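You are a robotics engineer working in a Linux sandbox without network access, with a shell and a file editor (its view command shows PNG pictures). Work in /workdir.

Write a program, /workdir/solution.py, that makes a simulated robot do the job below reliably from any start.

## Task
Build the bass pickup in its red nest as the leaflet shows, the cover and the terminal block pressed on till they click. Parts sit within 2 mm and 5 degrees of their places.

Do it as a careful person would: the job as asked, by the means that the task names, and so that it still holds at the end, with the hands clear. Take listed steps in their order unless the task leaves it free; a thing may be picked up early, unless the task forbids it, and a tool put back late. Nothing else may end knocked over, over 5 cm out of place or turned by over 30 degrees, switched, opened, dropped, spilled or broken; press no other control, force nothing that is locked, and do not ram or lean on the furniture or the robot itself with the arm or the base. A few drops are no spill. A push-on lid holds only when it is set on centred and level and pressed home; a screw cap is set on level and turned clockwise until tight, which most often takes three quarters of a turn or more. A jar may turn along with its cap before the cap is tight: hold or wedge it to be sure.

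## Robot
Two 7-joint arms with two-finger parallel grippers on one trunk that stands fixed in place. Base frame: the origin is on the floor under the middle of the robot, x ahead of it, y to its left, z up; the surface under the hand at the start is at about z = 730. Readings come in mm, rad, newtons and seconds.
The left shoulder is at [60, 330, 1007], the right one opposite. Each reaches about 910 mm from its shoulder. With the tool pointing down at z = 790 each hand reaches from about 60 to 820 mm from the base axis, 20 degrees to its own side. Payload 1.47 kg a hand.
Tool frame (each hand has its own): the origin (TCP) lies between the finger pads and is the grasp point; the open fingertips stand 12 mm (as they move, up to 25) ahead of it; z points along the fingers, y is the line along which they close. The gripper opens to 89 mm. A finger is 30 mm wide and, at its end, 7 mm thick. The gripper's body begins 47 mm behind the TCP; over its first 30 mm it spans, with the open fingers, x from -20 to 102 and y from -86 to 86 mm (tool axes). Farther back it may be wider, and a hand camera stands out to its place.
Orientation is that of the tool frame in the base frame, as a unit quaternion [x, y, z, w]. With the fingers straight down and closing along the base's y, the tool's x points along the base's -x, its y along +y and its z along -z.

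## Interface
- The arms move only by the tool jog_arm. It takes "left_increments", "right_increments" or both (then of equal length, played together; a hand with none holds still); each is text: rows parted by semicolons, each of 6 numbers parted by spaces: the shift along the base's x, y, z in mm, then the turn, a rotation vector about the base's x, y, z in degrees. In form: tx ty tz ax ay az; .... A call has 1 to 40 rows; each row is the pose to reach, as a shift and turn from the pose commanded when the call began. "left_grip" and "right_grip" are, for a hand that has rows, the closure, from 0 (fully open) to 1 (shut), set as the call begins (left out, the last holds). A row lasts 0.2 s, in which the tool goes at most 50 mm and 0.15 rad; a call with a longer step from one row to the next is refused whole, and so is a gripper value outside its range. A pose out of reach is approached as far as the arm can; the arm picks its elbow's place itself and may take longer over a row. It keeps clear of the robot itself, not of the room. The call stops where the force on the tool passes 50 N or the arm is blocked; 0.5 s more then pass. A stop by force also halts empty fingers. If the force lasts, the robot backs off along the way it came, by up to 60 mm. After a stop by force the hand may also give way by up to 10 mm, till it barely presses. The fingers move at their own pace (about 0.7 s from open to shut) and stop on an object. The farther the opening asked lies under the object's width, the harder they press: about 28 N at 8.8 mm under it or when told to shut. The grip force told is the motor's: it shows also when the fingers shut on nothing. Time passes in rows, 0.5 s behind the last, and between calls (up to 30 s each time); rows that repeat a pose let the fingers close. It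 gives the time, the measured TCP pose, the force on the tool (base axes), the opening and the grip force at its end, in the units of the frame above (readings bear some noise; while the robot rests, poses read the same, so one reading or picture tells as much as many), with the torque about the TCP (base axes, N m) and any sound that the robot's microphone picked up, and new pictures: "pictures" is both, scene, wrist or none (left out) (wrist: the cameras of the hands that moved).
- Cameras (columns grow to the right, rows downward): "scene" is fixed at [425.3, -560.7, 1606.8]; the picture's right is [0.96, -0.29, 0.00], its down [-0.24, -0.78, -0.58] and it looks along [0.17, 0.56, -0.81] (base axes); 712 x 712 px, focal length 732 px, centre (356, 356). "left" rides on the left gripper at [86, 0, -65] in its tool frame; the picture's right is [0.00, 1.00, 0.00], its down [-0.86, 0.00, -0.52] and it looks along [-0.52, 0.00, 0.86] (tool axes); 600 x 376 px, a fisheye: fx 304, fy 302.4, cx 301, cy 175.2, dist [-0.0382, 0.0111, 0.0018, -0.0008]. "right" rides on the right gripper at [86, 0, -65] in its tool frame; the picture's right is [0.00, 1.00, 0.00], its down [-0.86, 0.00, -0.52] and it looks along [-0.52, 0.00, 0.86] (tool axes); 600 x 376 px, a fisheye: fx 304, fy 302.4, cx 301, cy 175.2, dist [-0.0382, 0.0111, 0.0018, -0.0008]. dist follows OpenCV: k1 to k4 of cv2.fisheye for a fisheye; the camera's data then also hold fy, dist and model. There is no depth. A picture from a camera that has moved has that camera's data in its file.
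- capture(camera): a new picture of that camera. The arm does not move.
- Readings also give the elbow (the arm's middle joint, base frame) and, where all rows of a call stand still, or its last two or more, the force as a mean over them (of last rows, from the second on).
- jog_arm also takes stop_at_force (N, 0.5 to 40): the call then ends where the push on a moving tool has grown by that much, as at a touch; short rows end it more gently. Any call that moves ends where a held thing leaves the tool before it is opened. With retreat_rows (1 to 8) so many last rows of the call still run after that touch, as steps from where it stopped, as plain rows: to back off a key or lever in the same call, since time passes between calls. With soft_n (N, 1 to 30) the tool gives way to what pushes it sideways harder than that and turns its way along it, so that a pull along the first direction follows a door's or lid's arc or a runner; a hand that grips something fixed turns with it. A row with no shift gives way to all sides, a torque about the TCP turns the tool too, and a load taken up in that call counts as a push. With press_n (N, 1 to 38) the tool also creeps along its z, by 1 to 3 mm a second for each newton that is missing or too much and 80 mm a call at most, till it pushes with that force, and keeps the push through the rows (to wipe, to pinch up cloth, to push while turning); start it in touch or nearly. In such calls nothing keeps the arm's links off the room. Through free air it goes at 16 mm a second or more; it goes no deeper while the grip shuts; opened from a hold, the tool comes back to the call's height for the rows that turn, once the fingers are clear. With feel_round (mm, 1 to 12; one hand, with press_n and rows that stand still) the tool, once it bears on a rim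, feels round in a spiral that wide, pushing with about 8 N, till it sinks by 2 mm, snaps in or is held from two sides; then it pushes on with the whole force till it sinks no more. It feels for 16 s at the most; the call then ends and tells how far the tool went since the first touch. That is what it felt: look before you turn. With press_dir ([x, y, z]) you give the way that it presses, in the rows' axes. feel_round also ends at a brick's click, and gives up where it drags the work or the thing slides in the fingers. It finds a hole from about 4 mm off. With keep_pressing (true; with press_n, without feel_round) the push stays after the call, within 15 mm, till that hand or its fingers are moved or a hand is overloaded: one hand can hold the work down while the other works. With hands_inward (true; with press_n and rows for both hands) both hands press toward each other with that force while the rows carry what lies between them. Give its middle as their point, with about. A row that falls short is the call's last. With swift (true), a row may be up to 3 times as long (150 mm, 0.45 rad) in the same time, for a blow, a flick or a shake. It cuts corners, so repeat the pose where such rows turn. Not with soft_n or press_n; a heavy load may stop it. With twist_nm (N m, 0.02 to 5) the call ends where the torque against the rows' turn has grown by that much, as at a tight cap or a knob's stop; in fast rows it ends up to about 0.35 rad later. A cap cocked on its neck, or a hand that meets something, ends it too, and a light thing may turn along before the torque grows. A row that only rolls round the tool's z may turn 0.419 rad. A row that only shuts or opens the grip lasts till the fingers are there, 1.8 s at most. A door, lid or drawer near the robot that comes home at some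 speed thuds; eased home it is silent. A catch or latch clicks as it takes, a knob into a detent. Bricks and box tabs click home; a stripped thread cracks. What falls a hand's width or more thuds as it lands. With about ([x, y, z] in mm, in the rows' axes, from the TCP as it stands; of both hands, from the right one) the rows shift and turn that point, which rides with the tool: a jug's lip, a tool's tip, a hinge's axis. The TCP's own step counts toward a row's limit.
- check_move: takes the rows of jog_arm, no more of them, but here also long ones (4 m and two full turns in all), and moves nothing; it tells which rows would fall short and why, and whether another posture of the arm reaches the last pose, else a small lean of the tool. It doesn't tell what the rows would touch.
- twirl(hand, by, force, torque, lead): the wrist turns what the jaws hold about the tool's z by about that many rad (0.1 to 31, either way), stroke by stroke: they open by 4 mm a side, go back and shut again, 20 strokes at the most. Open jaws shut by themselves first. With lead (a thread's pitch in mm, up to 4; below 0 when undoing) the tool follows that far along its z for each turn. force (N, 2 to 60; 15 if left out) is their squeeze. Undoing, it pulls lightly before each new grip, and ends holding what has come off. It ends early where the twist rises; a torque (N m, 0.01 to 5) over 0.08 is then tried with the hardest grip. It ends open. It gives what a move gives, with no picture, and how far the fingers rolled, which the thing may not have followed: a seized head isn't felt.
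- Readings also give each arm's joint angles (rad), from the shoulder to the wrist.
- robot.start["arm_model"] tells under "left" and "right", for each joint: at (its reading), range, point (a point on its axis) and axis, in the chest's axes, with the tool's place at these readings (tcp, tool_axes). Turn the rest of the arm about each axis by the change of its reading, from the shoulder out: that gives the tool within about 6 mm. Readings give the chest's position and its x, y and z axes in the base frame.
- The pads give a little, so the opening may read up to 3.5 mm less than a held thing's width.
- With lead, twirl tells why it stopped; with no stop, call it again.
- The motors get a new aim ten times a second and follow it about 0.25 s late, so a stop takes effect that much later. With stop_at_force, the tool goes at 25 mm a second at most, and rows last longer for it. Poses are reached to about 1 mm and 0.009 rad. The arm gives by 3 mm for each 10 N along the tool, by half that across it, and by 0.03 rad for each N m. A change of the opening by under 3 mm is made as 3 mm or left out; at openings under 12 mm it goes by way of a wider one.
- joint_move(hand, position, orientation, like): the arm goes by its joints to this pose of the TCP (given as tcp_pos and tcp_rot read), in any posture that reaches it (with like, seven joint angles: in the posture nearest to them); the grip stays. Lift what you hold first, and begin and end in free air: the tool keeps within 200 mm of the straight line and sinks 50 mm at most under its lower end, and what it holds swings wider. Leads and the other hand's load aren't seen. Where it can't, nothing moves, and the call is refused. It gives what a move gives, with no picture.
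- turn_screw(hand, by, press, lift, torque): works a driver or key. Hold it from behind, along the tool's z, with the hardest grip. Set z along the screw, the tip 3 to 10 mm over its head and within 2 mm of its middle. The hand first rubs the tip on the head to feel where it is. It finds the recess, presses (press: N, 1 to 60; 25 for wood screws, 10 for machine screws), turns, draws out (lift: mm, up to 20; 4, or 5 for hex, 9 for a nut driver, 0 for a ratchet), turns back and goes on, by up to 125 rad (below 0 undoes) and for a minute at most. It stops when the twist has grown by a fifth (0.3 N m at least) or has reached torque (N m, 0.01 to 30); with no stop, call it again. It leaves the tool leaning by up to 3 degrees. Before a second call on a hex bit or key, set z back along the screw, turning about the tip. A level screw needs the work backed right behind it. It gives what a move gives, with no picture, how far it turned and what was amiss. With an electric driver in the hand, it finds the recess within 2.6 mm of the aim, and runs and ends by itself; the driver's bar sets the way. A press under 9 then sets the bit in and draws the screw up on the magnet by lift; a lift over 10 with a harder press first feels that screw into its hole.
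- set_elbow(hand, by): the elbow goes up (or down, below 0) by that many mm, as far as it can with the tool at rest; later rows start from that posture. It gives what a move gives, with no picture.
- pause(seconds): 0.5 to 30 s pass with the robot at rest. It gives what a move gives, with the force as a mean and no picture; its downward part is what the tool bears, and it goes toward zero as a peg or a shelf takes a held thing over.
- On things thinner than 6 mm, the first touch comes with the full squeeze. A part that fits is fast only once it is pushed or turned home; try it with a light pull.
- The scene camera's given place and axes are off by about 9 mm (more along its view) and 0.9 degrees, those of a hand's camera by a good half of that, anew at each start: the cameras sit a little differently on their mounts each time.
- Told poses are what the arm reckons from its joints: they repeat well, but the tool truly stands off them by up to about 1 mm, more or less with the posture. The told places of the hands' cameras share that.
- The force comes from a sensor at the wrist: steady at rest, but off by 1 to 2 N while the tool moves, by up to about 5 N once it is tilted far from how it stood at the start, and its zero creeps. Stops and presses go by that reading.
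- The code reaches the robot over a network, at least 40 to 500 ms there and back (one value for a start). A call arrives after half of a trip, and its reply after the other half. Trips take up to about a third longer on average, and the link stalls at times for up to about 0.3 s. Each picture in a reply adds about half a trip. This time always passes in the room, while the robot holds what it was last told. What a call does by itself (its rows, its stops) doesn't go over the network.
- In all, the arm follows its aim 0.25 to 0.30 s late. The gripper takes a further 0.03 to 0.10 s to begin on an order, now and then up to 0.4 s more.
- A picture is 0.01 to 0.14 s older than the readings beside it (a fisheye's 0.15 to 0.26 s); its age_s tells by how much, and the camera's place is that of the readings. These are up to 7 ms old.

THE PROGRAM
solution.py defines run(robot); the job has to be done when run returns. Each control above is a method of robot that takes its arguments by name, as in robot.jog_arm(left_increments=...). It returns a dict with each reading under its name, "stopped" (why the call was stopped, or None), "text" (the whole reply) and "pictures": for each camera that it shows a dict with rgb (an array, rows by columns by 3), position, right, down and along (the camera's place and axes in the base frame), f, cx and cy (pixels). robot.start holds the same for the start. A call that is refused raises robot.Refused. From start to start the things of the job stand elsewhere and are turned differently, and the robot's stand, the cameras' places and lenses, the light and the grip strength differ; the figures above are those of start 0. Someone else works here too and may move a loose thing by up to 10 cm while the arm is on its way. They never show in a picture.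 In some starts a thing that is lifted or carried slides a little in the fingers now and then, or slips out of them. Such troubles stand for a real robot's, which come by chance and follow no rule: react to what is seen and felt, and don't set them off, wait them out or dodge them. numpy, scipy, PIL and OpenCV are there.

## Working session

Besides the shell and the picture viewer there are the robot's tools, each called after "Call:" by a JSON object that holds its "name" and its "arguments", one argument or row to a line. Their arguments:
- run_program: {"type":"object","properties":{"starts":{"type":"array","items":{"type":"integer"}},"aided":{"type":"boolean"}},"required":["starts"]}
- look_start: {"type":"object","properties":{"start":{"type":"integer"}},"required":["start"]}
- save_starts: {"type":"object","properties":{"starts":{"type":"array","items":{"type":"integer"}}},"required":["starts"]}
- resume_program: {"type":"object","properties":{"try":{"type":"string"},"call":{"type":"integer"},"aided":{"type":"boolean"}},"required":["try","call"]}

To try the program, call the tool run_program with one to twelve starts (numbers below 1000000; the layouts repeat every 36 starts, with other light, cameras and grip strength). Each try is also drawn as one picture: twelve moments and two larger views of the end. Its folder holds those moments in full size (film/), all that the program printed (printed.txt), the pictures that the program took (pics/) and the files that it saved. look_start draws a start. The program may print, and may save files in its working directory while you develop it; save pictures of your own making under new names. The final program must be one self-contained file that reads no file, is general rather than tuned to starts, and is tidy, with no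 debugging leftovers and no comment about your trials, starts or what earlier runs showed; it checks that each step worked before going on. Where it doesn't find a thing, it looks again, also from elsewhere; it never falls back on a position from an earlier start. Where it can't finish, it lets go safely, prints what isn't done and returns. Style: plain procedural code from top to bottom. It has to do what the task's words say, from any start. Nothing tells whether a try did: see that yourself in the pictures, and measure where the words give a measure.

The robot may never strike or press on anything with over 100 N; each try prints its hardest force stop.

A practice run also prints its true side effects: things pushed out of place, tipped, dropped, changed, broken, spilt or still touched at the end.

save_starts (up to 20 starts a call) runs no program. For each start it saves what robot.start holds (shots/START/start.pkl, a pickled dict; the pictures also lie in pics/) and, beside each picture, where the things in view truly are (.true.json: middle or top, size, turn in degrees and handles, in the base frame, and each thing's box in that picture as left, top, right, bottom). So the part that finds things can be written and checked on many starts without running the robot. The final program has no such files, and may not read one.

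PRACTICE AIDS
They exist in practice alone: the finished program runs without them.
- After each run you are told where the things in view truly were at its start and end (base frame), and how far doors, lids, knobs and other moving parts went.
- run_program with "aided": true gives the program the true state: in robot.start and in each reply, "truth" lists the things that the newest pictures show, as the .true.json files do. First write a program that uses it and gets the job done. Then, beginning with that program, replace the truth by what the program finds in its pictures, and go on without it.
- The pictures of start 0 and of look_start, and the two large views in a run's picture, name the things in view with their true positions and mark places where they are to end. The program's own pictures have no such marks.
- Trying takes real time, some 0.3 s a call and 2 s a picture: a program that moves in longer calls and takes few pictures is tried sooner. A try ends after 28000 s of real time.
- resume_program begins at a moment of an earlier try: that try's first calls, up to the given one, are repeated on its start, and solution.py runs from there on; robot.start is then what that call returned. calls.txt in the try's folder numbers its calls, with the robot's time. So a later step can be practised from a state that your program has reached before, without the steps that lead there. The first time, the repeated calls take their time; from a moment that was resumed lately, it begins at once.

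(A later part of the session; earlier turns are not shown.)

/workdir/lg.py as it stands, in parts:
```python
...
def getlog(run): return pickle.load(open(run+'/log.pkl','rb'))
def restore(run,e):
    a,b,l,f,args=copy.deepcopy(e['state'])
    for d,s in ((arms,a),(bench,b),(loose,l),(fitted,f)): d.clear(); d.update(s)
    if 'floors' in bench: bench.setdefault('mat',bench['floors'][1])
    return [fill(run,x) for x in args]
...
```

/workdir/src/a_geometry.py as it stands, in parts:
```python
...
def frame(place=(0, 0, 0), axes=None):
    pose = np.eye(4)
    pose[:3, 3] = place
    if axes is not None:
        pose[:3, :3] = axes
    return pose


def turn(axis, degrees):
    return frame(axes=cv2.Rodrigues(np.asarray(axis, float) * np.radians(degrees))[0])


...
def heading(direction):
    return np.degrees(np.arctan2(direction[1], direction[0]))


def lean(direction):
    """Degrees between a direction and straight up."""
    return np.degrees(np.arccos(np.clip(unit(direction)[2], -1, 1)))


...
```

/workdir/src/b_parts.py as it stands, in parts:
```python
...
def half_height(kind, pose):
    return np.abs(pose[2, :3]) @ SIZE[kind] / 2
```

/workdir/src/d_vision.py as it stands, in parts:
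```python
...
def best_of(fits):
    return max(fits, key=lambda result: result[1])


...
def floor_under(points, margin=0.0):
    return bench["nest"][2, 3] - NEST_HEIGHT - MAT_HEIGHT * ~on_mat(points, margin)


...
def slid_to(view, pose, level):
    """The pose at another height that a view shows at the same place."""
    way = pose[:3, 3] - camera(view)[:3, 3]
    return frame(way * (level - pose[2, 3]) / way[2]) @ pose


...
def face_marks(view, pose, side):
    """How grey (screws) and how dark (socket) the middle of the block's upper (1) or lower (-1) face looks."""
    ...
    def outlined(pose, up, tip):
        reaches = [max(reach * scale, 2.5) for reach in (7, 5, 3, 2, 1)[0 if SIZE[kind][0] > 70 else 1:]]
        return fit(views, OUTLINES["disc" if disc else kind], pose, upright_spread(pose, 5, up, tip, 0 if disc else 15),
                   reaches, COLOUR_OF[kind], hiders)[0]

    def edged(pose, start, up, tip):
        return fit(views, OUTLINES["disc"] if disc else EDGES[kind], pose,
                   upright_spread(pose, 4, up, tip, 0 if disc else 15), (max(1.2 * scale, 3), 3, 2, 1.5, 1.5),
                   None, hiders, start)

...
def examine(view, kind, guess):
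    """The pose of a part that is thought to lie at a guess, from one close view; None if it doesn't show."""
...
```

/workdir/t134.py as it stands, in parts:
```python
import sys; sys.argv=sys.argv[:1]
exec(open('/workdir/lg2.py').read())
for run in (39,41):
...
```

```bash
cd /workdir && sed -n 1,175p src/e_planning.py; grep -n '"block"' src/b_parts.py src/a_geometry.py src/d_vision.py; ls runs/045_start1034/pics | awk -F_ '$1>430' | grep png | tr '\n' ' '
```

```text
# ---------------------------------------------------------------- planning a move

# How far the fingertips may reach down a part's side, the deepest first.
DEPTHS = {"baseplate": (4.2,), "spacer": (4.5, 4.0), "magnet": (4.5, 3.3), "cream": (10, 7, 4.5),
          "black": (10, 7, 4.5), "pole": (8.2, 12, 16), "cover": (14, 9), "block": (10.5, 8.5, 6.5),
          "pair of pins": (11,)}
SEAT_TILTS = (0, 7, 14, 20, 26, 33, -7, -14)
TILTS = SEAT_TILTS + (40, 46, -20, -27)
FLIP_TILTS = (48, 52, 56, -22, -26, -30, -34)
SKEWS = (-15, 15, -30, 30, -45, 45)
# Tipped about its length by this much, a slim part falls onto its face when it is let go.
TOPPLING = {"spacer": 34, "magnet": 52, "cream": 52, "black": 52}


def may_fall_short(kind):
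    """How far short of their depth the floor may stop the fingertips."""
    return 2.4 if kind == "baseplate" else 0.8


def snug_opening(width):
    return max(width + 4.5, 12.5)


def on_fingertips(spin, tilt, opening):
    """The tool frame that has the lowest edge of the fingertips at the origin."""
    return turn(Z, spin) @ turn(Y, tilt) @ DOWN @ shift(15 * np.sign(tilt), 0, -fingertip(opening))


def grasps(kind, pose, tilts, crosswise=False, at_end=False):
    """The ways to hold a part that lies as in this pose: costs, tool frames in the part's frame, and its width.

    A positive tilt leans the hand so that its camera rises."""
    rest = inverse(lying(pose)) @ turn(Z, 90 * crosswise)
    length, width, height = np.abs(rest[:3, :3].T) @ SIZE[kind]
    face = np.stack(np.meshgrid(np.arange(0.5 - length / 2, length / 2), [0],
                                np.arange(0.25 - height / 2, height / 2, 0.5)), -1).reshape(-1, 3)
    if kind == "pole":
        face = face[np.abs(face[:, 2 if roll_of(pose) else 0]) < 1.3]
    farthest, step = (16, 8) if length > 30 else (14, 2) if length >= 10 else (12 if crosswise else 8, 4)
    offsets = length / 2 - np.array([8, 14, 20]) if at_end else range(-farthest, farthest + 1, step)
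    found = []
    for tilt in tilts:
        slope = abs(np.sin(np.radians(tilt)))
        for depth in (d for d in DEPTHS[kind] if d < height):
            anchor = min(15, 0.4 * depth / max(slope, 1e-3))
            for offset in offsets:
                hold = (shift(offset, 0, height / 2 - depth + anchor * slope) @ turn(Y, tilt) @ DOWN
                        @ shift(np.sign(tilt) * (15 - anchor), 0, -fingertip(width)))
                on_pad = carry(inverse(hold), face)
                on_pad = (np.abs(on_pad[:, 0]) < 15) & (on_pad[:, 2] < fingertip(width))
                if on_pad.sum() >= 16:
                    cost = (60 / on_pad.sum() + abs(face[on_pad, 0].mean()) / 6 + abs(offset) / 20
                            + (tilt / 12) ** 2 * (1 if tilt > 0 else 2))
                    found += [(cost, rest @ hold), (cost, rest @ turn(Z, 180) @ hold)]
    return np.array([cost for cost, _ in found]), np.array([hold for _, hold in found]), width


def take_cost(hand, takes):
    """Strain, turning from where the hand is, and a penalty near grasps that have failed."""
    def angle_from(other):
        return np.degrees(np.arccos(np.clip((np.sum(takes[..., :3, :3] * other[:3, :3], (-1, -2)) - 1) / 2, -1, 1)))

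    cost = np.maximum(strain(hand, takes), strain(hand, raised(takes, 40)))
    cost = cost + angle_from(tool(hand)) / 200 + (0 if hand == session.get("hand") else 0.6)
    for failed in session["failed"]:
        near = np.linalg.norm(takes[..., :3, 3] - failed[:3, 3], axis=-1) + angle_from(failed)
        cost = cost + 6 * np.exp(-near / 8)
    return cost


def best_move(kind, pose, ways, goals, goal_costs, slide, skew=0):
    """The cheapest way for one hand to take a part and let it go at most `slide` above one of the goals.

    With a skew, the jaws come down at that angle to the part and turn it as they shut."""
    costs, holds, width = ways
    rest, squared, best = obstacles(but=pose), pose @ turn(Z, skew), {"cost": np.inf}
    cannot_turn = skew and lift_needed(raised(squared, 2)[None], SOLIDS[kind], rest[2:])[0] > 0
    if cannot_turn or not len(goals) or not len(holds):
        return best
    wide = width / np.cos(np.radians(skew)) + 36 * abs(np.tan(np.radians(skew))) + 10
    openings = (min(wide, FULL_OPEN),) * 2 if skew else (wide, snug_opening(width))
    spins = spins_of(kind)[:12] if kind == "pole" and not roll_of(pose) else np.array([frame()])
    takes = (squared @ spins)[None] @ holds[:, None]
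    take_costs = np.array([take_cost(hand, takes) for hand in HANDS]) + costs[:, None] + abs(skew) / 5
    bounds = take_costs.min(2)
    for h, g in zip(*np.unravel_index(np.argsort(bounds, axis=None), bounds.shape)):
        if bounds[h, g] + goal_costs.min() >= best["cost"]:
            break
        puts = goals @ holds[g]
        put_costs = goal_costs + np.maximum(strain(HANDS[h], puts), strain(HANDS[h], raised(puts, 25)))
        if bounds[h, g] + put_costs.min() >= best["cost"]:
            continue
        lifts = np.array([lift_needed(takes[g], hand_boxes(width, opening), rest[2:]) for opening in openings])
        short = np.maximum(lift_needed(takes[g], hand_boxes(width, width + 2), bench["floors"]) + 0.4, 0)
        options = np.where((lifts < -0.4) & (short <= may_fall_short(kind)),
                           take_costs[h, g] + 2 * short + [[0], [2]], np.inf)
        o, s = np.unravel_index(options.argmin(), options.shape)
        keep = np.flatnonzero(options[o, s] + put_costs < best["cost"])
        if not len(keep):
            continue
        drops = np.maximum(lift_needed(puts[keep], hand_boxes(width, snug_opening(width)), rest) + 0.4, 0)
        totals = np.where(drops <= slide, options[o, s] + put_costs[keep] + drops * 2 / (slide + 1), np.inf)
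        k = totals.argmin()
        if totals[k] < best["cost"]:
            best = {"cost": totals[k], "hand": HANDS[h], "take": takes[g, s], "up": resting(kind, pose)[0][:3, 2],
                    "opening": openings[o], "grasp": holds[g], "width": width,
                    "goal": goals[keep[k]], "drop": drops[k], "seat": False}
    return best


def seat_of(name):
    return (bench["nest"] if name == "baseplate" else pose_in_nest("baseplate")) @ SEATS[name]


def free_spots(name, pose, roll):
    """Poses on the bare mat, with their costs, from which the next move of a part with this roll is easy."""
    kind = kind_of(name)
    level = bench["nest"][2, 3] - NEST_HEIGHT
    rest = obstacles(but=pose)
    points = level_grid((420, 720, -320, 321), level + 4, 10.0).reshape(-1, 3)
    room = np.minimum(gap_to(points, rest[2:]), bare_around(points))
    awkward = np.maximum(45 - room, 0) / 10 + np.hypot(points[:, 0] - 520, points[:, 1] / 2) / 80
    chosen = []
    for k in np.argsort(np.where(room > 20, awkward, np.inf))[:np.sum(room > 20)]:
        if len(chosen) < 40 and all(np.linalg.norm(points[k] - points[j]) > 28 for j in chosen):
            chosen.append(k)
    rolled = turn(Y, roll)
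    goals = np.array([shift(*points[k, :2], level + half_height(kind, rolled)) @ turn(Z, yaw) @ rolled
                      for k in chosen for yaw in range(0, 360, 30)]).reshape(-1, 4, 4)
    seat = seat_of(name)
    hands = HANDS if roll else [min(HANDS, key=lambda hand: np.linalg.norm(to_shoulder(hand, seat @ DOWN)))]
    hold_costs, holds, width = grasps(kind, rolled, (52,) if roll else (0,))
    onward = np.full(len(goals), np.inf)
    for hold in [hold for hold in holds[np.argsort(hold_costs)] if (turn(Y, max(roll - 90, 0)) @ hold)[2, 2] < 0][:2]:
        clear = lift_needed(goals @ hold, hand_boxes(width, width + 14), rest) < 0
        onward = np.minimum(onward, np.where(clear, np.min([strain(hand, goals @ hold) for hand in hands], 0), np.inf))
    corners = corners_of(kind) @ goals[:, :3, :3].transpose(0, 2, 1) + goals[:, None, :3, 3]
    free = (bare_around(corners).min(1) > 2) & (lift_needed(goals, moved(frame(), SOLIDS[kind][:1], 5), rest[2:]) < 0)
    costs = np.repeat(awkward[chosen], 12) + onward + np.where(free, 0, np.inf)
    return goals[np.isfinite(costs)], costs[np.isfinite(costs)]


def laid(kind, spots, tipped):
    """The poses that a part has when it is tipped at these spots, where it would stand upright."""
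    return raised(spots @ tipped, half_height(kind, tipped) - SIZE[kind][2] / 2)


def plan_righting(name, pose):
    """A move that topples a slim part from its side onto a face, or else brings it where there is room for that."""
    kind, by_ends = kind_of(name), kind_of(name) == "spacer"
    spots, costs = free_spots(name, pose, 0)
    moves = [best_move(kind, way, grasps(kind, way, SEAT_TILTS, by_ends),
                       laid(kind, spots, turn(X, TOPPLING[kind] * np.sign(way[2, 1]))), costs, 2.0)
             for way in (pose, pose @ turn(X, 180))]
    elsewhere = costs + 20 * (np.linalg.norm(spots[:, :2, 3] - pose[:2, 3], axis=1) < 40)
    moves.append(best_move(kind, pose, grasps(kind, pose, TILTS), laid(kind, spots, lying(pose)), elsewhere + 30, 2.0))
    move = min(moves, key=lambda move: move["cost"])
    return move if np.isfinite(move["cost"]) else None


def plan_from(name, pose):
    """The next move for a part: to its seat if a hand can do that well, else to a better pose on the mat."""
    kind, roll = kind_of(name), roll_of(pose)
    if on_side(pose):
        return plan_righting(name, pose)
    if roll:
        goals, costs = free_spots(name, pose, roll - 90)
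        short = goals @ turn(Y, 12 if kind == "block" else 7)
        short[:, 2, 3] += 1.0
        onward = best_move(kind, pose, grasps(kind, pose, FLIP_TILTS), np.concatenate([goals, short]),
                           np.r_[costs, costs + 2], 3.0 if kind == "block" else 1.5)
        if np.isfinite(onward["cost"]):
            return onward
src/b_parts.py:10:        "cover": (101.5, 52.2, 19.4), "block": (12, 22, 15), "pair of pins": (3, 26.4, 15)}
src/b_parts.py:21:         "cover": shift(MIDDLE, 0, 12.2), "block": shift(HEADER, 0, 10)}
src/b_parts.py:25:         "pole": 16.5, "cover": 16.5, "block": 7.0}
src/b_parts.py:27:         "pole": 10.0, "cover": 0.0, "block": 0.0}
src/b_parts.py:30:             "pole": 3.5, "cover": 3.0, "block": 1.5}
src/b_parts.py:31:FEEL_FORCE = {"cover": 10, "block": 22}
src/b_parts.py:33:BARS, BOBBINS, CLICKING = ("spacer", "magnet"), ("cream", "black"), ("cover", "block")
src/b_parts.py:75:         "cover": edges_of_cover(), "block": cuboid(0, 0, -7.5, 7.5, 12, 22, 1.2)}
src/b_parts.py:85:OUTLINES.update({kind: EDGES[kind] for kind in ("spacer", "magnet", "pole", "block")})
src/d_vision.py:9:               "pole": 0.5, "cover": 0.65, "block": 0.6}
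src/d_vision.py:13:             "black": "grey orange", "pole": STEEL, "cover": STEEL, "block": "orange"}
src/d_vision.py:408:    ways = {"pole": [(0, (9, 9), 22), (90, (22, 7), 7)], "block": [(90, (15, 22), 12)]}.get(
src/d_vision.py:461:                        floor + half_height("block", turn(Y, roll))) for floor in floors for spin in (0, 45, 90, 135)]
src/d_vision.py:533:    if kind == "block":
src/d_vision.py:636:    for kind in ("baseplate", "block", "cream", "cover", "magnet", "spacer", "black"):
src/d_vision.py:673:    spread = {"pole": [2, 0.4, 0.5, 0.2, 0.5, 0], "block": [1, 0.4, 0.7, 0.2, 0.5, 1]}.get(
433_right.png 439_right.png 446_right.png 452_right.png 458_right.png 464_right.png 471_right.png 472_right.png 478_right.png 484_right.png 491_right.png 497_right.png 503_right.png 509_right.png 515_right.png 522_right.png 523_right.png 524_right.png 530_right.png 536_right.png 542_right.png 543_right.png 551_scene.png 
```

```bash
cd /workdir && sed -n 175,209p src/e_planning.py; sed -n 445,545p src/d_vision.py; python3 - <<'E'
import cv2,glob,numpy as np,json
fs=[f for f in sorted(glob.glob('runs/045_start1034/pics/*right.png')) if int(f.split('/')[-1][:3])>=412]
print([f[-13:] for f in fs])
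ims=[]
for f in fs[:24]:
    im=cv2.imread(f); im=(255*(im/255.)**0.7).astype(np.uint8)
    im=cv2.resize(im[110:330,200:400],None,fx=1.3,fy=1.3,interpolation=cv2.INTER_CUBIC)
    cv2.putText(im,f.split('/')[-1][:3],(5,20),0,0.6,(0,255,255),2); ims.append(im)
while len(ims)%6: ims.append(0*ims[0])
cv2.imwrite('v/a.png',np.vstack([np.hstack(ims[i:i+6]) for i in range(0,len(ims),6)]))
E
```

```text
            return onward
    else:
        seats = seat_of(name) @ spins_of(kind)
        onward = best_move(kind, pose, grasps(kind, pose, SEAT_TILTS), seats, np.zeros(len(seats)), SLIDE[kind])
        onward["seat"] = True
        if onward["cost"] < 10:
            return onward
    usual, (goals, costs) = grasps(kind, pose, TILTS), free_spots(name, pose, roll)
    moves = [best_move(kind, pose, usual, goals, costs + 3, 1.0), onward]
    if min(move["cost"] for move in moves) > 15:
        if kind in ("block", "pole", *BARS):
            moves.append(best_move(kind, pose, grasps(kind, pose, TILTS, True), goals, costs + 3, 1.0))
        if kind == "baseplate":
            hold_costs, holds, width = grasps("pair of pins", pose, TILTS)
            by_pins = [(hold_costs, shift(MIDDLE + end, 0, 10) @ holds, width) for end in (PIN, -PIN)]
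            moves += [best_move(kind, pose, ways, goals, costs + 3, 1.0) for ways in by_pins]
        if is_slim(kind):
            moves += [best_move(kind, pose, usual, goals, costs + 3, 1.0, skew) for skew in SKEWS]
    if min(move["cost"] for move in moves) > 30 and is_slim(kind):
        moves.append(best_move(kind, pose, grasps(kind, pose, TILTS, at_end=True), goals, costs + 8, 1.0))
    move = min(moves, key=lambda move: move["cost"])
    return move if np.isfinite(move["cost"]) else None


def plan_by_ends(name, pose):
    """A move that lifts a bar off the nest by its ends, which works even when it is wedged in a pocket; or None."""
    kind, lie = kind_of(name), lying(pose)
    if abs(pose[2, 0]) < 0.12:
        pose = frame(pose[:3, 3]) @ turn(Z, heading(pose[:3, 0])) @ lie
    if gap_to(pose[None, :3, 3], moved(pose_in_nest("baseplate"), SOLIDS["baseplate"][:1]))[0] < 2.5:
        pose = raised(pose, max(seat_of(name)[2, 3] + 1 - pose[2, 3], 0))
    spots, costs = free_spots(name, pose, 0)
    move = best_move(kind, pose, grasps(kind, pose, TILTS, True), laid(kind, spots, lie), costs, 1.0)
    return move if move["cost"] < 9 else None

    ys = np.arange(-8, 8.1, 0.5)
    strips = np.array([[(x, y, 7.5 * side) for y in ys] for x in (0, -4.6, 4.6)])
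    pixels = to_pixels(view, carry(inverse(camera(view)) @ pose, strips))
    redness, light = sample(chroma(view["rgb"])[..., 0], pixels), sample(view["light"][..., 0], pixels)
    grey = np.median(redness[1:]) - np.percentile(redness[0], 25)
    dark = 1 - np.median(light[0]) / np.median(light[1:])
    return grey, dark


def refine_block(views, rough, outlined, edged):
    """Tell a standing block from a lying one by its upper face, and a lying one's screws from its socket."""
    view, (x, y, _) = views[0], rough[:3, 3]
    floors = {float(floor_under(np.array([x + dx, y + dy, 0]))) for dx in (-12, 12) for dy in (-12, 12)}
    fits = {}
    for roll in (0, 90):
        ways = [slid_to(view, frame(rough[:3, 3]) @ turn(Z, heading(rough[:3, 1]) + spin) @ turn(Y, roll),
                        floor + half_height("block", turn(Y, roll))) for floor in floors for spin in (0, 45, 90, 135)]
        fits[roll] = best_of(edged(way, outlined(way, 0.5, 0), 0.7, 0.3) for way in ways)
    grey, dark = face_marks(view, fits[0][0], 1)
    if fits[0][1] > 0.7 * fits[90][1] and (grey > 0.2 or dark > 0.5):
        return fits[0][0] @ turn(Y, 0 if grey > 0.2 and dark < 0.75 else 180), fits[0][1]
    pose, share = fits[90]
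    toward = unit(camera(view)[:3, 3] - pose[:3, 3]) @ pose[:3, 2]
    screws = face_marks(view, pose, np.sign(toward))[0] > 0.08 if abs(toward) > 0.42 else None
    backward = pose[:3, 2] @ rough[:3, 2] < 0 if screws is None else screws != (toward > 0)
    return (pose @ turn(X, 180) if backward else pose), share


def carve(views, kind, rough):
    """A frame along the body that all views show in a slim part's colour near a rough pose, or None."""
    length, width, _ = SIZE[kind]
    reach, step = np.array([length / 2 + 25, width / 2 + 20, 32]), 1.5 if length < 70 else 2.0
    grid = np.stack(np.meshgrid(*[np.arange(-half, half, step) for half in reach], indexing="ij"), -1)
    points = carry(rough, grid.reshape(-1, 3))
    solids = moved(frame(), assembly()[:1] + known_boxes(0, None, False), -1)
    votes = np.where((points[:, 2] > floor_under(points) - 2) & (on_mat(points, 3) | (kind != "spacer")), 0, -9)
    for view in views:
        clear = open_pixels(view, look_alikes(kind))
        pixels = to_pixels(view, carry(inverse(camera(view)), points))
        shown = (sample(clear, pixels) > 0.9) & ~hidden(camera(view)[:3, 3], points, solids)
        votes += shown * np.where(sample(colour_map(view, COLOUR_OF[kind]), pixels) > 0.4, 1, -9)
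    labels, count = ndimage.label(votes.reshape(grid.shape[:3]) >= 2)
    if not count:
        return None
    nearness = np.exp(-np.sum((2 * grid / reach)[..., :2] ** 2, -1))
    body = points[labels.ravel() == 1 + np.bincount(labels.ravel(), nearness.ravel())[1:].argmax()]
    axis = rough[:3, 0]
    for _ in range(3):
        along = (body - body.mean(0)) @ axis
        axis = unit(along @ (body - body.mean(0)))
    middle = body.mean(0) + axis * np.mean(np.percentile(along, (1, 99)))
    return frame(middle) @ turn(Z, heading(axis)) @ turn(Y, -np.degrees(np.arcsin(axis[2])))


def refine_tumbled(views, kind, rough, hiders):
    """The pose of a slim part that may lean, or lie on its side, and the share of its edges met."""
    body = carve(views, kind, rough)
    if body is None:
        return rough, 0.0
    spread, banks, fits = [5, 3, 3, 15, 5, 5], range(-30, 31 if kind == "spacer" else 121, 30), []
    for start in [rough] + [body @ shift(along) @ turn(X, bank) for bank, along in product(banks, (0, -7, 7))]:
        start, _ = fit(views, OUTLINES[kind], start, spread, (6, 4, 3, 2), COLOUR_OF[kind], hiders)
        fits.append(fit(views, EDGES[kind], start, spread, (3, 2, 1.5, 1.5), None, hiders))
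    pose, share = max(fits, key=lambda result: result[1] - 0.1 * max(sinks_by(kind, result[0]) - 2, 0))
    alike = [pose @ turn(X, bank) for bank in range(0, 360, 90 if kind == "spacer" else 180)]
    return max(alike, key=lambda way: way[2, 2]), share


def refine(views, kind, rough, but=None, fallen=False):
    """The pose of a loose part from a rough one, and the share of its edges that the views bear out.

    A small part, or one on its side, keeps about its height and its slope unless it may have fallen."""
    hiders = [solid for solid in known_boxes(0, but) if np.linalg.norm(solid[0][:3, 3] - rough[:3, 3]) < 170]
    views = sorted(views, key=lambda view: np.linalg.norm(camera(view)[:3, 3] - rough[:3, 3]))
    views = [view for view in views if in_picture(view, carry(inverse(camera(view)), rough[:3, 3]))][:3] or views[:1]
    scale = 300 / np.linalg.norm(camera(views[0])[:3, 3] - rough[:3, 3])
    disc = kind == "pole" and not roll_of(rough)

    def outlined(pose, up, tip):
        reaches = [max(reach * scale, 2.5) for reach in (7, 5, 3, 2, 1)[0 if SIZE[kind][0] > 70 else 1:]]
        return fit(views, OUTLINES["disc" if disc else kind], pose, upright_spread(pose, 5, up, tip, 0 if disc else 15),
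                   reaches, COLOUR_OF[kind], hiders)[0]

    def edged(pose, start, up, tip):
        return fit(views, OUTLINES["disc"] if disc else EDGES[kind], pose,
                   upright_spread(pose, 4, up, tip, 0 if disc else 15), (max(1.2 * scale, 3), 3, 2, 1.5, 1.5),
                   None, hiders, start)

    if kind == "block":
        return refine_block(views, rough, outlined, edged)
    if fallen and is_slim(kind):
        pose, share = refine_tumbled(views, kind, rough, moved(frame(), hiders, -0.7))
    elif SIZE[kind][0] < 70 or on_side(rough):
        pose, share = edged(rough, outlined(rough, 5 * fallen, 0), 5 * fallen, 0)
        if not fallen:
            return pose, share
    else:
        level, free = outlined(rough, 0, 0), outlined(rough, 6, 5)
        half = free @ nudge(np.r_[0, 0, 0, turn_between(frame(), inverse(free) @ level) / 2])
        flips = [frame(), turn(Z, 180)] if kind == "baseplate" else [frame()]
        starts = (level, free, half, outlined(slid_to(views[0], level, level[2, 3] + 10), 6, 5))
['421_right.png', '427_right.png', '433_right.png', '439_right.png', '446_right.png', '452_right.png', '458_right.png', '464_right.png', '471_right.png', '472_right.png', '478_right.png', '484_right.png', '491_right.png', '497_right.png', '503_right.png', '509_right.png', '515_right.png', '522_right.png', '523_right.png', '524_right.png', '530_right.png', '536_right.png', '542_right.png', '543_right.png']
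```

View /workdir/v/a.png

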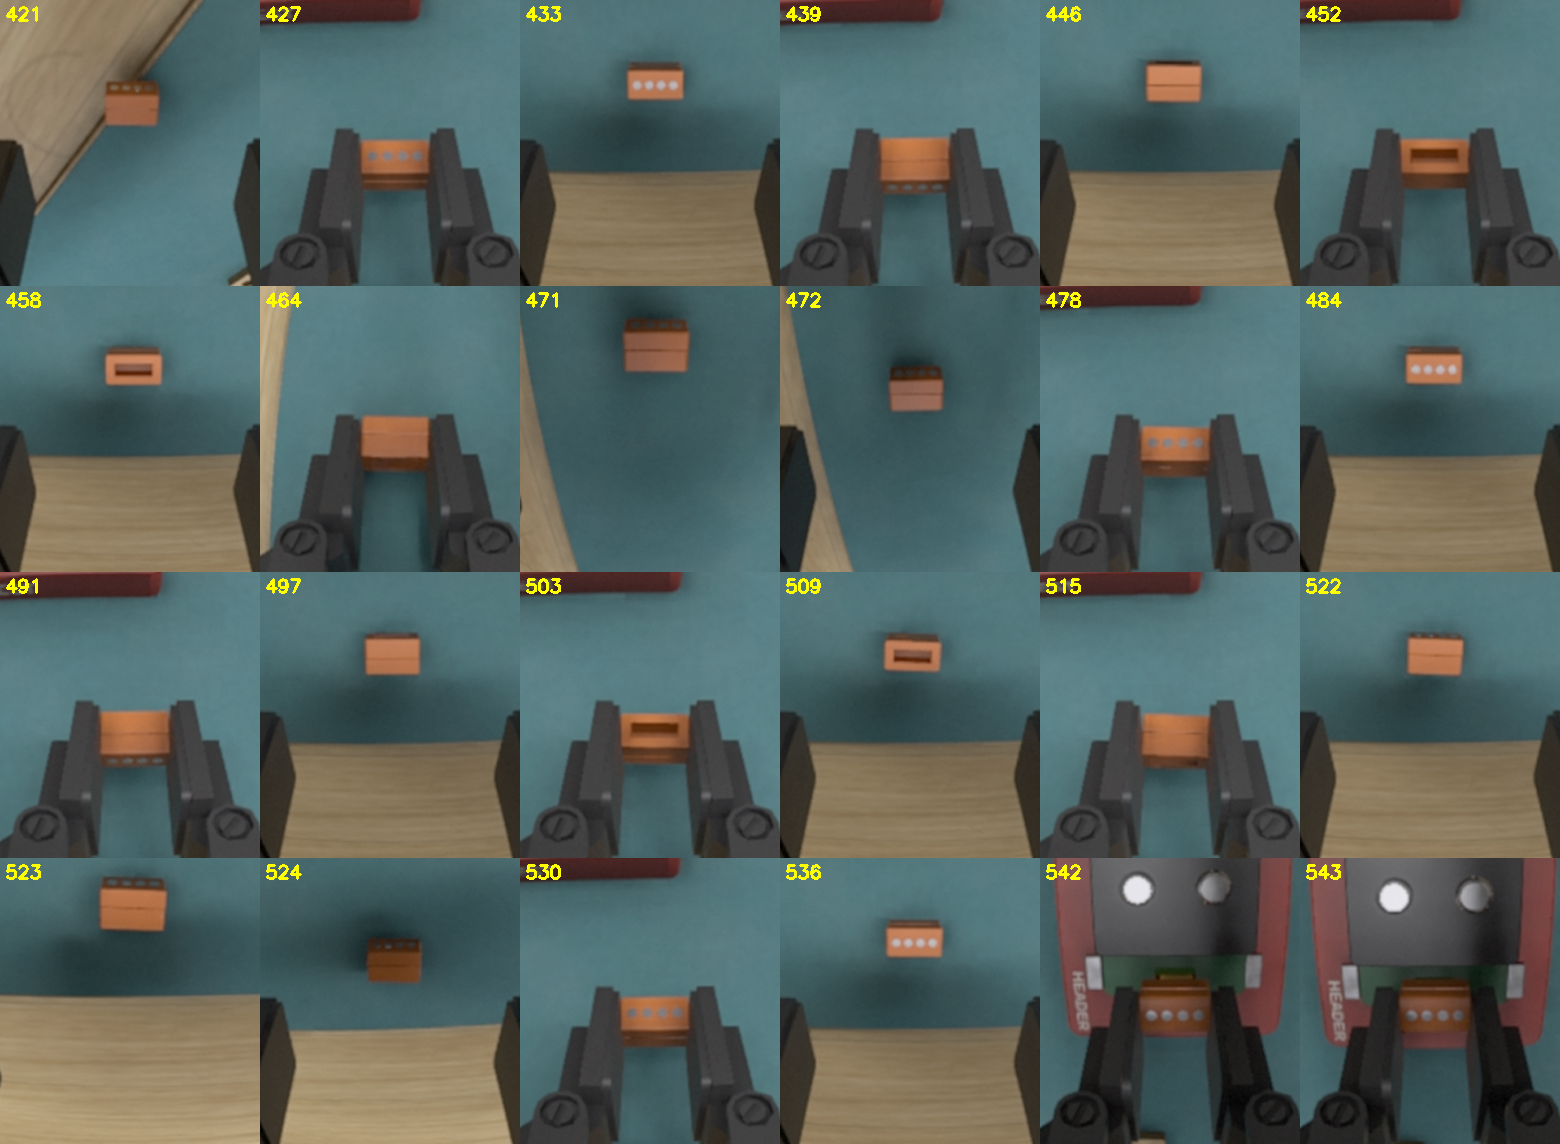

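```bash
cd /workdir && cat lg2.py; sed -n 436,447p src/d_vision.py; grep -n "def examine" -A32 src/d_vision.py; grep -n "def fit(" -A62 src/d_vision.py; grep -n "def slid_to" -A10 src/*.py; grep -n "def upright_spread" -A10 src/*.py
```

```text
exec(open('/workdir/lg.py').read())
def cases():
    out=[]
    for d in sorted(glob.glob('runs/0[12][0-9]_*')):
        if int(d[5:8])<16 or not glob.glob(d+'/log.pkl'): continue
        for i,e in enumerate(getlog(d)):
            if e['fn']=='candidates' and len(e['state'][4][0])==2 and len(e['state'][4])==4 and e['state'][4][2]!=WORK: out.append((d,i,e))
    return out
def truths(views,kind):
    T={}
    for v in views:
        for t in v['truth'] or []:
            if truth_kind(t)==kind: T[tuple(t['centre'])]=t
    return list(T.values())
import os
def bar_cases():
    out=[]
    for d in sorted(glob.glob('/workdir/runs/01[3-8]_*')):
        if not glob.glob(d+'/log.pkl'): continue
        last=None
        for e in getlog(d):
            if e['fn']=='take': last=e
            if e['fn']=='sight_held':
                if last is not None and e['state'][4][1] in('spacer','magnet'): out.append((d,e))
                last=None
    return out
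def ends_of(k):
    m=EDGES[k]; return m[(np.abs(m[:,0])>30.9)&(np.abs(m[:,4])>0.9)]
def end_shares(v,k,P):
    r=[]
    for s in (1,-1):
        m=ends_of(k); m=m[(m[:,0]*s*(inverse(view_tool(v))@P)[0,0]>0)]
        m=np.vstack([m,m,m])
        r.append(fit([v],m,P,[0.01]*6,(1.5,))[1])
    return r
    """The pose that a view shows at the same place, lying flat on the nearest of table, mat and rests."""
    rest, sizes = resting(kind, pose)
    flat = frame(pose[:3, 3]) @ turn(Z, heading(rest[:3, 1]) - 90) @ lying(pose)
    levels = bench["nest"][2, 3] - NEST_HEIGHT + sizes[2] / 2 + np.array([-MAT_HEIGHT, 0, REST_HEIGHT])
    return slid_to(view, flat, levels[np.abs(levels - pose[2, 3]).argmin()])


def face_marks(view, pose, side):
    """How grey (screws) and how dark (socket) the middle of the block's upper (1) or lower (-1) face looks."""
    ys = np.arange(-8, 8.1, 0.5)
    strips = np.array([[(x, y, 7.5 * side) for y in ys] for x in (0, -4.6, 4.6)])
    pixels = to_pixels(view, carry(inverse(camera(view)) @ pose, strips))
595:def examine(view, kind, guess):
596-    """The pose of a part that is thought to lie at a guess, from one close view; None if it doesn't show."""
597-    results = [judge([view], kind, guess, guess)]
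598-    if results[0][0] < 0.85:
599-        results += [judge([view], kind, pose, guess)
600-                    for score, pose in candidates([view], kind, around(guess, 130), 3 if kind == "pole" else 1, guess)
601-                    if score > 0.3 and is_new(kind, pose, guess)]
602-    poses = [(merit - min(np.linalg.norm((pose - guess)[:2, 3]), 45) / 90, pose) for merit, pose in results
603-             if merit > 0.55]
604-    return max(poses, key=lambda result: result[0])[1] if poses else None
605-
606-
607-def map_poles(views, region, least):
608-    """Add the poles that the views show in a region to the list of loose ones."""
609-    poles = loose.setdefault("pole", [])
610-    wanted = still_wanted("pole")
611-    for score, pose in candidates(views, "pole", region, wanted) if wanted else ():
612-        if score > least and all(np.linalg.norm((pose - other)[:2, 3]) > (20 if roll_of(pose) or roll_of(other) else 13)
613-                                 for other in poles):
614-            poles.append(pose)
615-
616-
617-def perched_poles(views):
618-    """The poses of poles that stand on something in the nest: the rims of their tops meet in all the views."""
619-    spokes = np.add.outer(np.arange(-12, 13), 1j * np.arange(-12, 13)) / 2
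620-    ring = np.exp(-((np.abs(spokes) - 4.3) / 0.6) ** 2 + 2j * np.angle(spokes))
621-    found = []
622-    for top in tops_in_nest():
623-        grid, scores = level_grid(around(bench["nest"], 90), top + SIZE["pole"][2], 0.5), []
624-        for view in views:
625-            shade = sample(np.log(view["light"].mean(2) + 0.01), to_pixels(view, carry(inverse(camera(view)), grid)))
626-            slopes = (np.stack(np.gradient(ndimage.gaussian_filter(shade, 1.0)), -1) @ (1, 1j)) ** 2
627-            scores.append(ndimage.correlate(slopes / (np.abs(slopes) + 0.006), ring / np.abs(ring).sum()).real)
158:def fit(views, model, pose, spread, reaches=(3, 2, 1.5), colour=None, hiders=(), start=None):
159-    """A model's pose, refined on pictures within the spread (mm, degrees, own axes), and the share of edges met."""
160-    backs = [inverse(camera(view)) for view in views]
161-    boxes = [moved(back @ view_tool(view), finger_shadows(view["width"])) + moved(back, hiders)
162-             for view, back in zip(views, backs)]
163-    if start is not None:
164-        step = inverse(pose) @ start
165-        start = np.r_[step[:3, 3], turn_between(frame(), step)]
166-
167-    def scene(six):
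168-        trial = pose @ nudge(six)
169-        return [(view, model, back @ trial, hiding) for view, back, hiding in zip(views, backs, boxes)]
170-
171-    numbers, share = solve(scene, spread, reaches, colour, start)
172-    return pose @ nudge(numbers), share
173-
174-
175-# ---------------------------------------------------------------- searching the bench by colour
176-
177-def level_grid(region, level, step):
178-    """Points over a region (x from, x to, y from, y to)."""
179-    xs, ys = np.meshgrid(np.arange(*region[:2], step), np.arange(*region[2:], step), indexing="ij")
180-    return np.stack([xs, ys, np.full(xs.shape, level)], -1).astype(np.float32)
181-
182-
183-def open_pixels(view, known):
184-    """For each pixel, whether it shows something else than the fingers and the known boxes."""
185-    clear = np.zeros(view["rgb"].shape[:2], np.uint8)
186-    cv2.circle(clear, (int(view["cx"]), int(view["cy"])), int(view["fx"]), 1, -1)
187-    clear[[0, 1, -2, -1]] = clear[:, [0, 1, -2, -1]] = 0
188-    boxes = moved(view_tool(view), finger_shadows(view["width"], 2.0)) + list(known)
189-    for centre, half in moved(inverse(camera(view)), boxes):
190-        for outline in to_pixels(view, carry(centre, CUBE_FACES * half)):
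191-            cv2.fillPoly(clear, [outline.round().astype(np.int32)], 0)
192-    return clear.astype(np.float32)
193-
194-
195-def plan_view(views, colour, grid, known=()):
196-    """The share of a colour at each point of a grid, over all views, and how well each point is seen."""
197-    total, seen = np.zeros(grid.shape[:2], np.float32), np.zeros(grid.shape[:2], np.float32)
198-    for view in views:
199-        back = inverse(camera(view)).astype(np.float32)
200-        points = np.float32(grid) @ back[:3, :3].T + back[:3, 3]
201-        clear = open_pixels(view, known)
202-        both = sample(np.dstack([clear, clear * colour_map(view, colour)]), to_pixels(view, points))
203-        weight = (300 * float(camera(view)[2, 3] - grid[0, 0, 2]) / np.einsum("ijk,ijk->ij", points, points)) ** 2
204-        seen += weight * both[..., 0]
205-        total += weight * both[..., 1]
206-    return total / (seen + 1e-3), seen
207-
208-
209-def stencil(length, width, yaw, step):
210-    """A kernel that rewards a colour inside a footprint, and counts it against the bands around it."""
211-    radius = int((np.hypot(length, width) / 2 + 12) / step)
212-    xs, ys = np.mgrid[-radius:radius + 1, -radius:radius + 1] * step
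213-    along, across = np.abs(carry(turn(Z, -yaw), np.stack([xs, ys, 0 * xs], -1))[..., :2]).transpose(2, 0, 1)
214-    if length == width:
215-        along = across = np.hypot(xs, ys)
216-    gap = 2.0 + 0.06 * width
217-    beyond, beside = along - length / 2, across - width / 2
218-    inside = (beyond <= -1) & (beside <= -1)
219-    sides = (beside > gap) & (beside <= gap + 4) & ((length == width) | (beyond < 0))
220-    ends = (beyond > gap) & (beyond <= gap + 4) & ((length == width) | (beside < 0))
src/d_vision.py:429:def slid_to(view, pose, level):
src/d_vision.py-430-    """The pose at another height that a view shows at the same place."""
src/d_vision.py-431-    way = pose[:3, 3] - camera(view)[:3, 3]
src/d_vision.py-432-    return frame(way * (level - pose[2, 3]) / way[2]) @ pose
src/d_vision.py-433-
src/d_vision.py-434-
src/d_vision.py-435-def laid_flat(view, kind, pose):
src/d_vision.py-436-    """The pose that a view shows at the same place, lying flat on the nearest of table, mat and rests."""
src/d_vision.py-437-    rest, sizes = resting(kind, pose)
src/d_vision.py-438-    flat = frame(pose[:3, 3]) @ turn(Z, heading(rest[:3, 1]) - 90) @ lying(pose)
src/d_vision.py-439-    levels = bench["nest"][2, 3] - NEST_HEIGHT + sizes[2] / 2 + np.array([-MAT_HEIGHT, 0, REST_HEIGHT])
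src/d_vision.py:423:def upright_spread(pose, sideways, up, tip, spin):
src/d_vision.py-424-    """Spreads for a fit, in the axes of a part as it lies."""
src/d_vision.py-425-    axes = np.abs(lying(pose)[:3, :3]).round()
src/d_vision.py-426-    return np.r_[(sideways, sideways, up) @ axes, (tip, tip, spin) @ axes]
src/d_vision.py-427-
src/d_vision.py-428-
src/d_vision.py-429-def slid_to(view, pose, level):
src/d_vision.py-430-    """The pose at another height that a view shows at the same place."""
src/d_vision.py-431-    way = pose[:3, 3] - camera(view)[:3, 3]
src/d_vision.py-432-    return frame(way * (level - pose[2, 3]) / way[2]) @ pose
src/d_vision.py-433-
```

```bash
cd /workdir && cat lg.py; grep -n "def judge(" -A26 src/d_vision.py; nproc; cat > bk1.py <<'E'
exec(open('/workdir/lg2.py').read())
import sys
d='runs/045_start1034'
L=getlog(d)
def probe(views, rough, outlined, edged):
    view, (x, y, _) = views[0], rough[:3, 3]
    floors = {float(floor_under(np.array([x + dx, y + dy, 0]))) for dx in (-12, 12) for dy in (-12, 12)}
    fits = {}
    for roll in (0, 90):
        ways = [slid_to(view, frame(rough[:3, 3]) @ turn(Z, heading(rough[:3, 1]) + spin) @ turn(Y, roll),
                        floor + half_height("block", turn(Y, roll))) for floor in floors for spin in (0, 45, 90, 135)]
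        fits[roll] = best_of(edged(way, outlined(way, 0.5, 0), 0.7, 0.3) for way in ways)
    print('   share0 %.2f share90 %.2f marks %s' % (fits[0][1], fits[90][1], np.round(face_marks(view, fits[0][0], 1),2)), fits[0][0][:3,3], fits[90][0][:3,3])
    return _rb(views, rough, outlined, edged)
_rb=refine_block; refine_block=probe
for e in L:
    if e['fn']=='examine' and e['state'][4][1]=='block':
        a=restore(e)
        print(e['call'], 'guess lean %.0f'%lean(a[2][:3,2]), 'result', e['result'] is not None and round(lean(e['result'][:3,2])))
        examine(*a)
E
python3 bk1.py
```

```text
# replay helpers for logged runs
exec(open('/workdir/dv.py').read())
import json,copy
_idx={}
def pic_file(run,v):
    if run not in _idx:
        _idx[run]=[(f[:-5]+'.png',json.load(open(f))) for f in sorted(glob.glob(run+'/pics/*.json')) if 'true' not in f and 'scene' not in f]
    p=(v['told']@MOUNT)[:3,3]
    c=[(np.linalg.norm(np.array(j['position'])-p),f) for f,j in _idx[run] if v['hand'] in f.split('/')[-1]]
    if 'sum' in v:
        for _,f in sorted(c)[:12]:
            if int(cv2.imread(f).sum())==v['sum']: return f
    return min(c)[1]
def fill(run,v):
    if isinstance(v,dict) and 'told' in v and 'fx' in v:
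        v=dict(v); v['rgb']=cv2.imread(pic_file(run,v))[...,::-1].copy(); v['light']=(v['rgb'].astype(np.float32)/255)**2.2
        return v
    if isinstance(v,list) and v and isinstance(v[0],dict): return [fill(run,x) for x in v]
    return v
def getlog(run): return pickle.load(open(run+'/log.pkl','rb'))
def restore(run,e):
    a,b,l,f,args=copy.deepcopy(e['state'])
    for d,s in ((arms,a),(bench,b),(loose,l),(fitted,f)): d.clear(); d.update(s)
    if 'floors' in bench: bench.setdefault('mat',bench['floors'][1])
    return [fill(run,x) for x in args]
def rundir(n,s): return '/workdir/runs/%03d_start%d'%(n,s)
def show(ims,cols,name='a'): mont(ims,'/workdir/v/%s.png'%name,cols)
def overlay(v,point,mm,items,size=400,gam=0.7):
    """items: (model, pose, hiders, colour)"""
    C=camera(v); back=inverse(C); p=carry(back,point); uv=to_pixels(v,p); s=size/(2*mm*304/np.linalg.norm(p))
    im=crop(v,point,mm,size,gam,C)
    for model,pose,hid,col in items:
        P=back@pose
        m=model if hid is None else visible_edges(v,model,P,moved(back@view_tool(v),finger_shadows(v['width']))+moved(back,hid))
        if not len(m): continue
        for q in (uv-to_pixels(v,edge_places(m,P)[0]))*s+size/2:
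            if np.abs(q).max()<3000: cv2.circle(im,(int(q[0]*8),int(q[1]*8)),9,col,-1,cv2.LINE_AA,3)
    return im
573:def judge(views, kind, rough, but=None, fallen=False):
574-    """How well views bear out a part near a rough pose (about 1 if they do), and its refined pose."""
575-    pose, share = refine(views, kind, rough, but, fallen)
576-    unlike = (kind == "spacer" and not is_spacer(views, pose, but)) or (kind == "pole" and not is_pole(pose))
577-    if unlike or sinks_by(kind, pose) > 2.5:
578-        return 0.0, pose
579-    return share * min(max(colour_share(view, kind, pose) for view in views) / 0.4, 1) / USUAL_SHARE[kind], pose
580-
581-
582-def judge_by_nest(views, rough):
583-    """The same for a pole on or beside the nest, at the height and the place on which the views agree best."""
584-    found = candidates(views, "pole", around(rough, 40), 2, on_nest=True)
585-    return max(((merit + score - 0.77, pose) for score, way in found for merit, pose in [judge(views, "pole", way)]),
586-               key=lambda result: result[0])
587-
588-
589-def is_new(kind, pose, but=None):
590-    """Whether a pose is apart from those of the loose parts of its kind that are known already."""
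591-    return all(np.linalg.norm((pose - other)[:2, 3]) > (15 if roll_of(pose) or roll_of(other) else 9)
592-               for other in others(kind, but))
593-
594-
595-def examine(view, kind, guess):
596-    """The pose of a part that is thought to lie at a guess, from one close view; None if it doesn't show."""
597-    results = [judge([view], kind, guess, guess)]
598-    if results[0][0] < 0.85:
599-        results += [judge([view], kind, pose, guess)
2Traceback (most recent call last):
  File "/workdir/bk1.py", line 18, in <module>
    a=restore(e)
TypeError: restore() missing 1 required positional argument: 'e'
```

```bash
cd /workdir && sed -i 's/a=restore(e)/a=restore(d,e)/' bk1.py && python3 bk1.py
```

```text
367 guess lean 90 result 90
   share0 0.41 share90 0.76 marks [0.01 0.09] [ 530.96 -141.86  747.74] [ 530.3  -141.23  745.67]
369 guess lean 90 result 90
   share0 0.47 share90 0.60 marks [-0.01  0.03] [ 528.35 -140.98  747.55] [ 529.12 -142.14  745.75]
381 guess lean 0 result 90
   share0 0.50 share90 0.44 marks [-0.76 -1.09] [574.93   0.32 747.72] [580.1    0.22 746.15]
   share0 0.50 share90 0.44 marks [-0.76 -1.08] [574.93   0.33 747.71] [580.1    0.22 746.15]
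393 guess lean 0 result 90
   share0 0.39 share90 0.53 marks [-0.07 -0.31] [576.65  -0.1  747.55] [578.11  -0.02 745.99]
405 guess lean 0 result 180
   share0 0.65 share90 0.48 marks [0.03 0.73] [578.6    0.5  747.42] [579.26   0.36 746.2 ]
417 guess lean 90 result 90
   share0 0.31 share90 0.53 marks [ 0.01 -0.06] [580.38  -1.21 747.81] [580.14  -1.98 745.78]
418 guess lean 90 result 90
   share0 0.37 share90 0.49 marks [ 0.   -0.07] [580.9   -0.78 747.72] [580.83  -2.25 745.96]
   share0 0.37 share90 0.49 marks [ 0.   -0.06] [580.91  -0.76 747.76] [580.85  -2.23 746.  ]
430 guess lean 0 result 90
   share0 0.48 share90 0.47 marks [-0.75 -1.04] [574.91   0.   747.73] [579.99   0.03 746.19]
   share0 0.48 share90 0.47 marks [-0.75 -1.04] [574.91   0.01 747.73] [579.99   0.03 746.18]
442 guess lean 0 result 90
   share0 0.34 share90 0.56 marks [-0.03  0.06] [576.83   0.43 747.53] [578.12   0.99 745.87]
454 guess lean 0 result 90
   share0 0.51 share90 0.44 marks [-0.52 -4.09] [575.65   0.46 747.75] [579.77   0.41 746.21]
   share0 0.51 share90 0.44 marks [-0.52 -4.23] [575.6    0.45 747.75] [579.76   0.41 746.2 ]
466 guess lean 0 result 90
   share0 0.41 share90 0.46 marks [-0.01  0.01] [577.13  -0.02 747.6 ] [574.03   0.24 746.17]
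   share0 0.41 share90 0.46 marks [-0.01  0.01] [577.11  -0.02 747.58] [574.02   0.26 746.16]
467 guess lean 90 result 90
   share0 0.33 share90 0.30 marks [-0. -0.] [577.4    0.72 747.47] [573.76   0.54 746.06]
   share0 0.33 share90 0.64 marks [-0. -0.] [577.45   0.71 747.55] [576.93   0.94 745.67]
468 guess lean 90 result 90
   share0 0.38 share90 0.61 marks [-0.04 -0.18] [577.78   0.46 747.62] [576.86   0.67 745.95]
480 guess lean 0 result 0
   share0 0.56 share90 0.46 marks [ 0.47 -0.04] [578.76   0.24 747.38] [579.72  -0.12 746.24]
```

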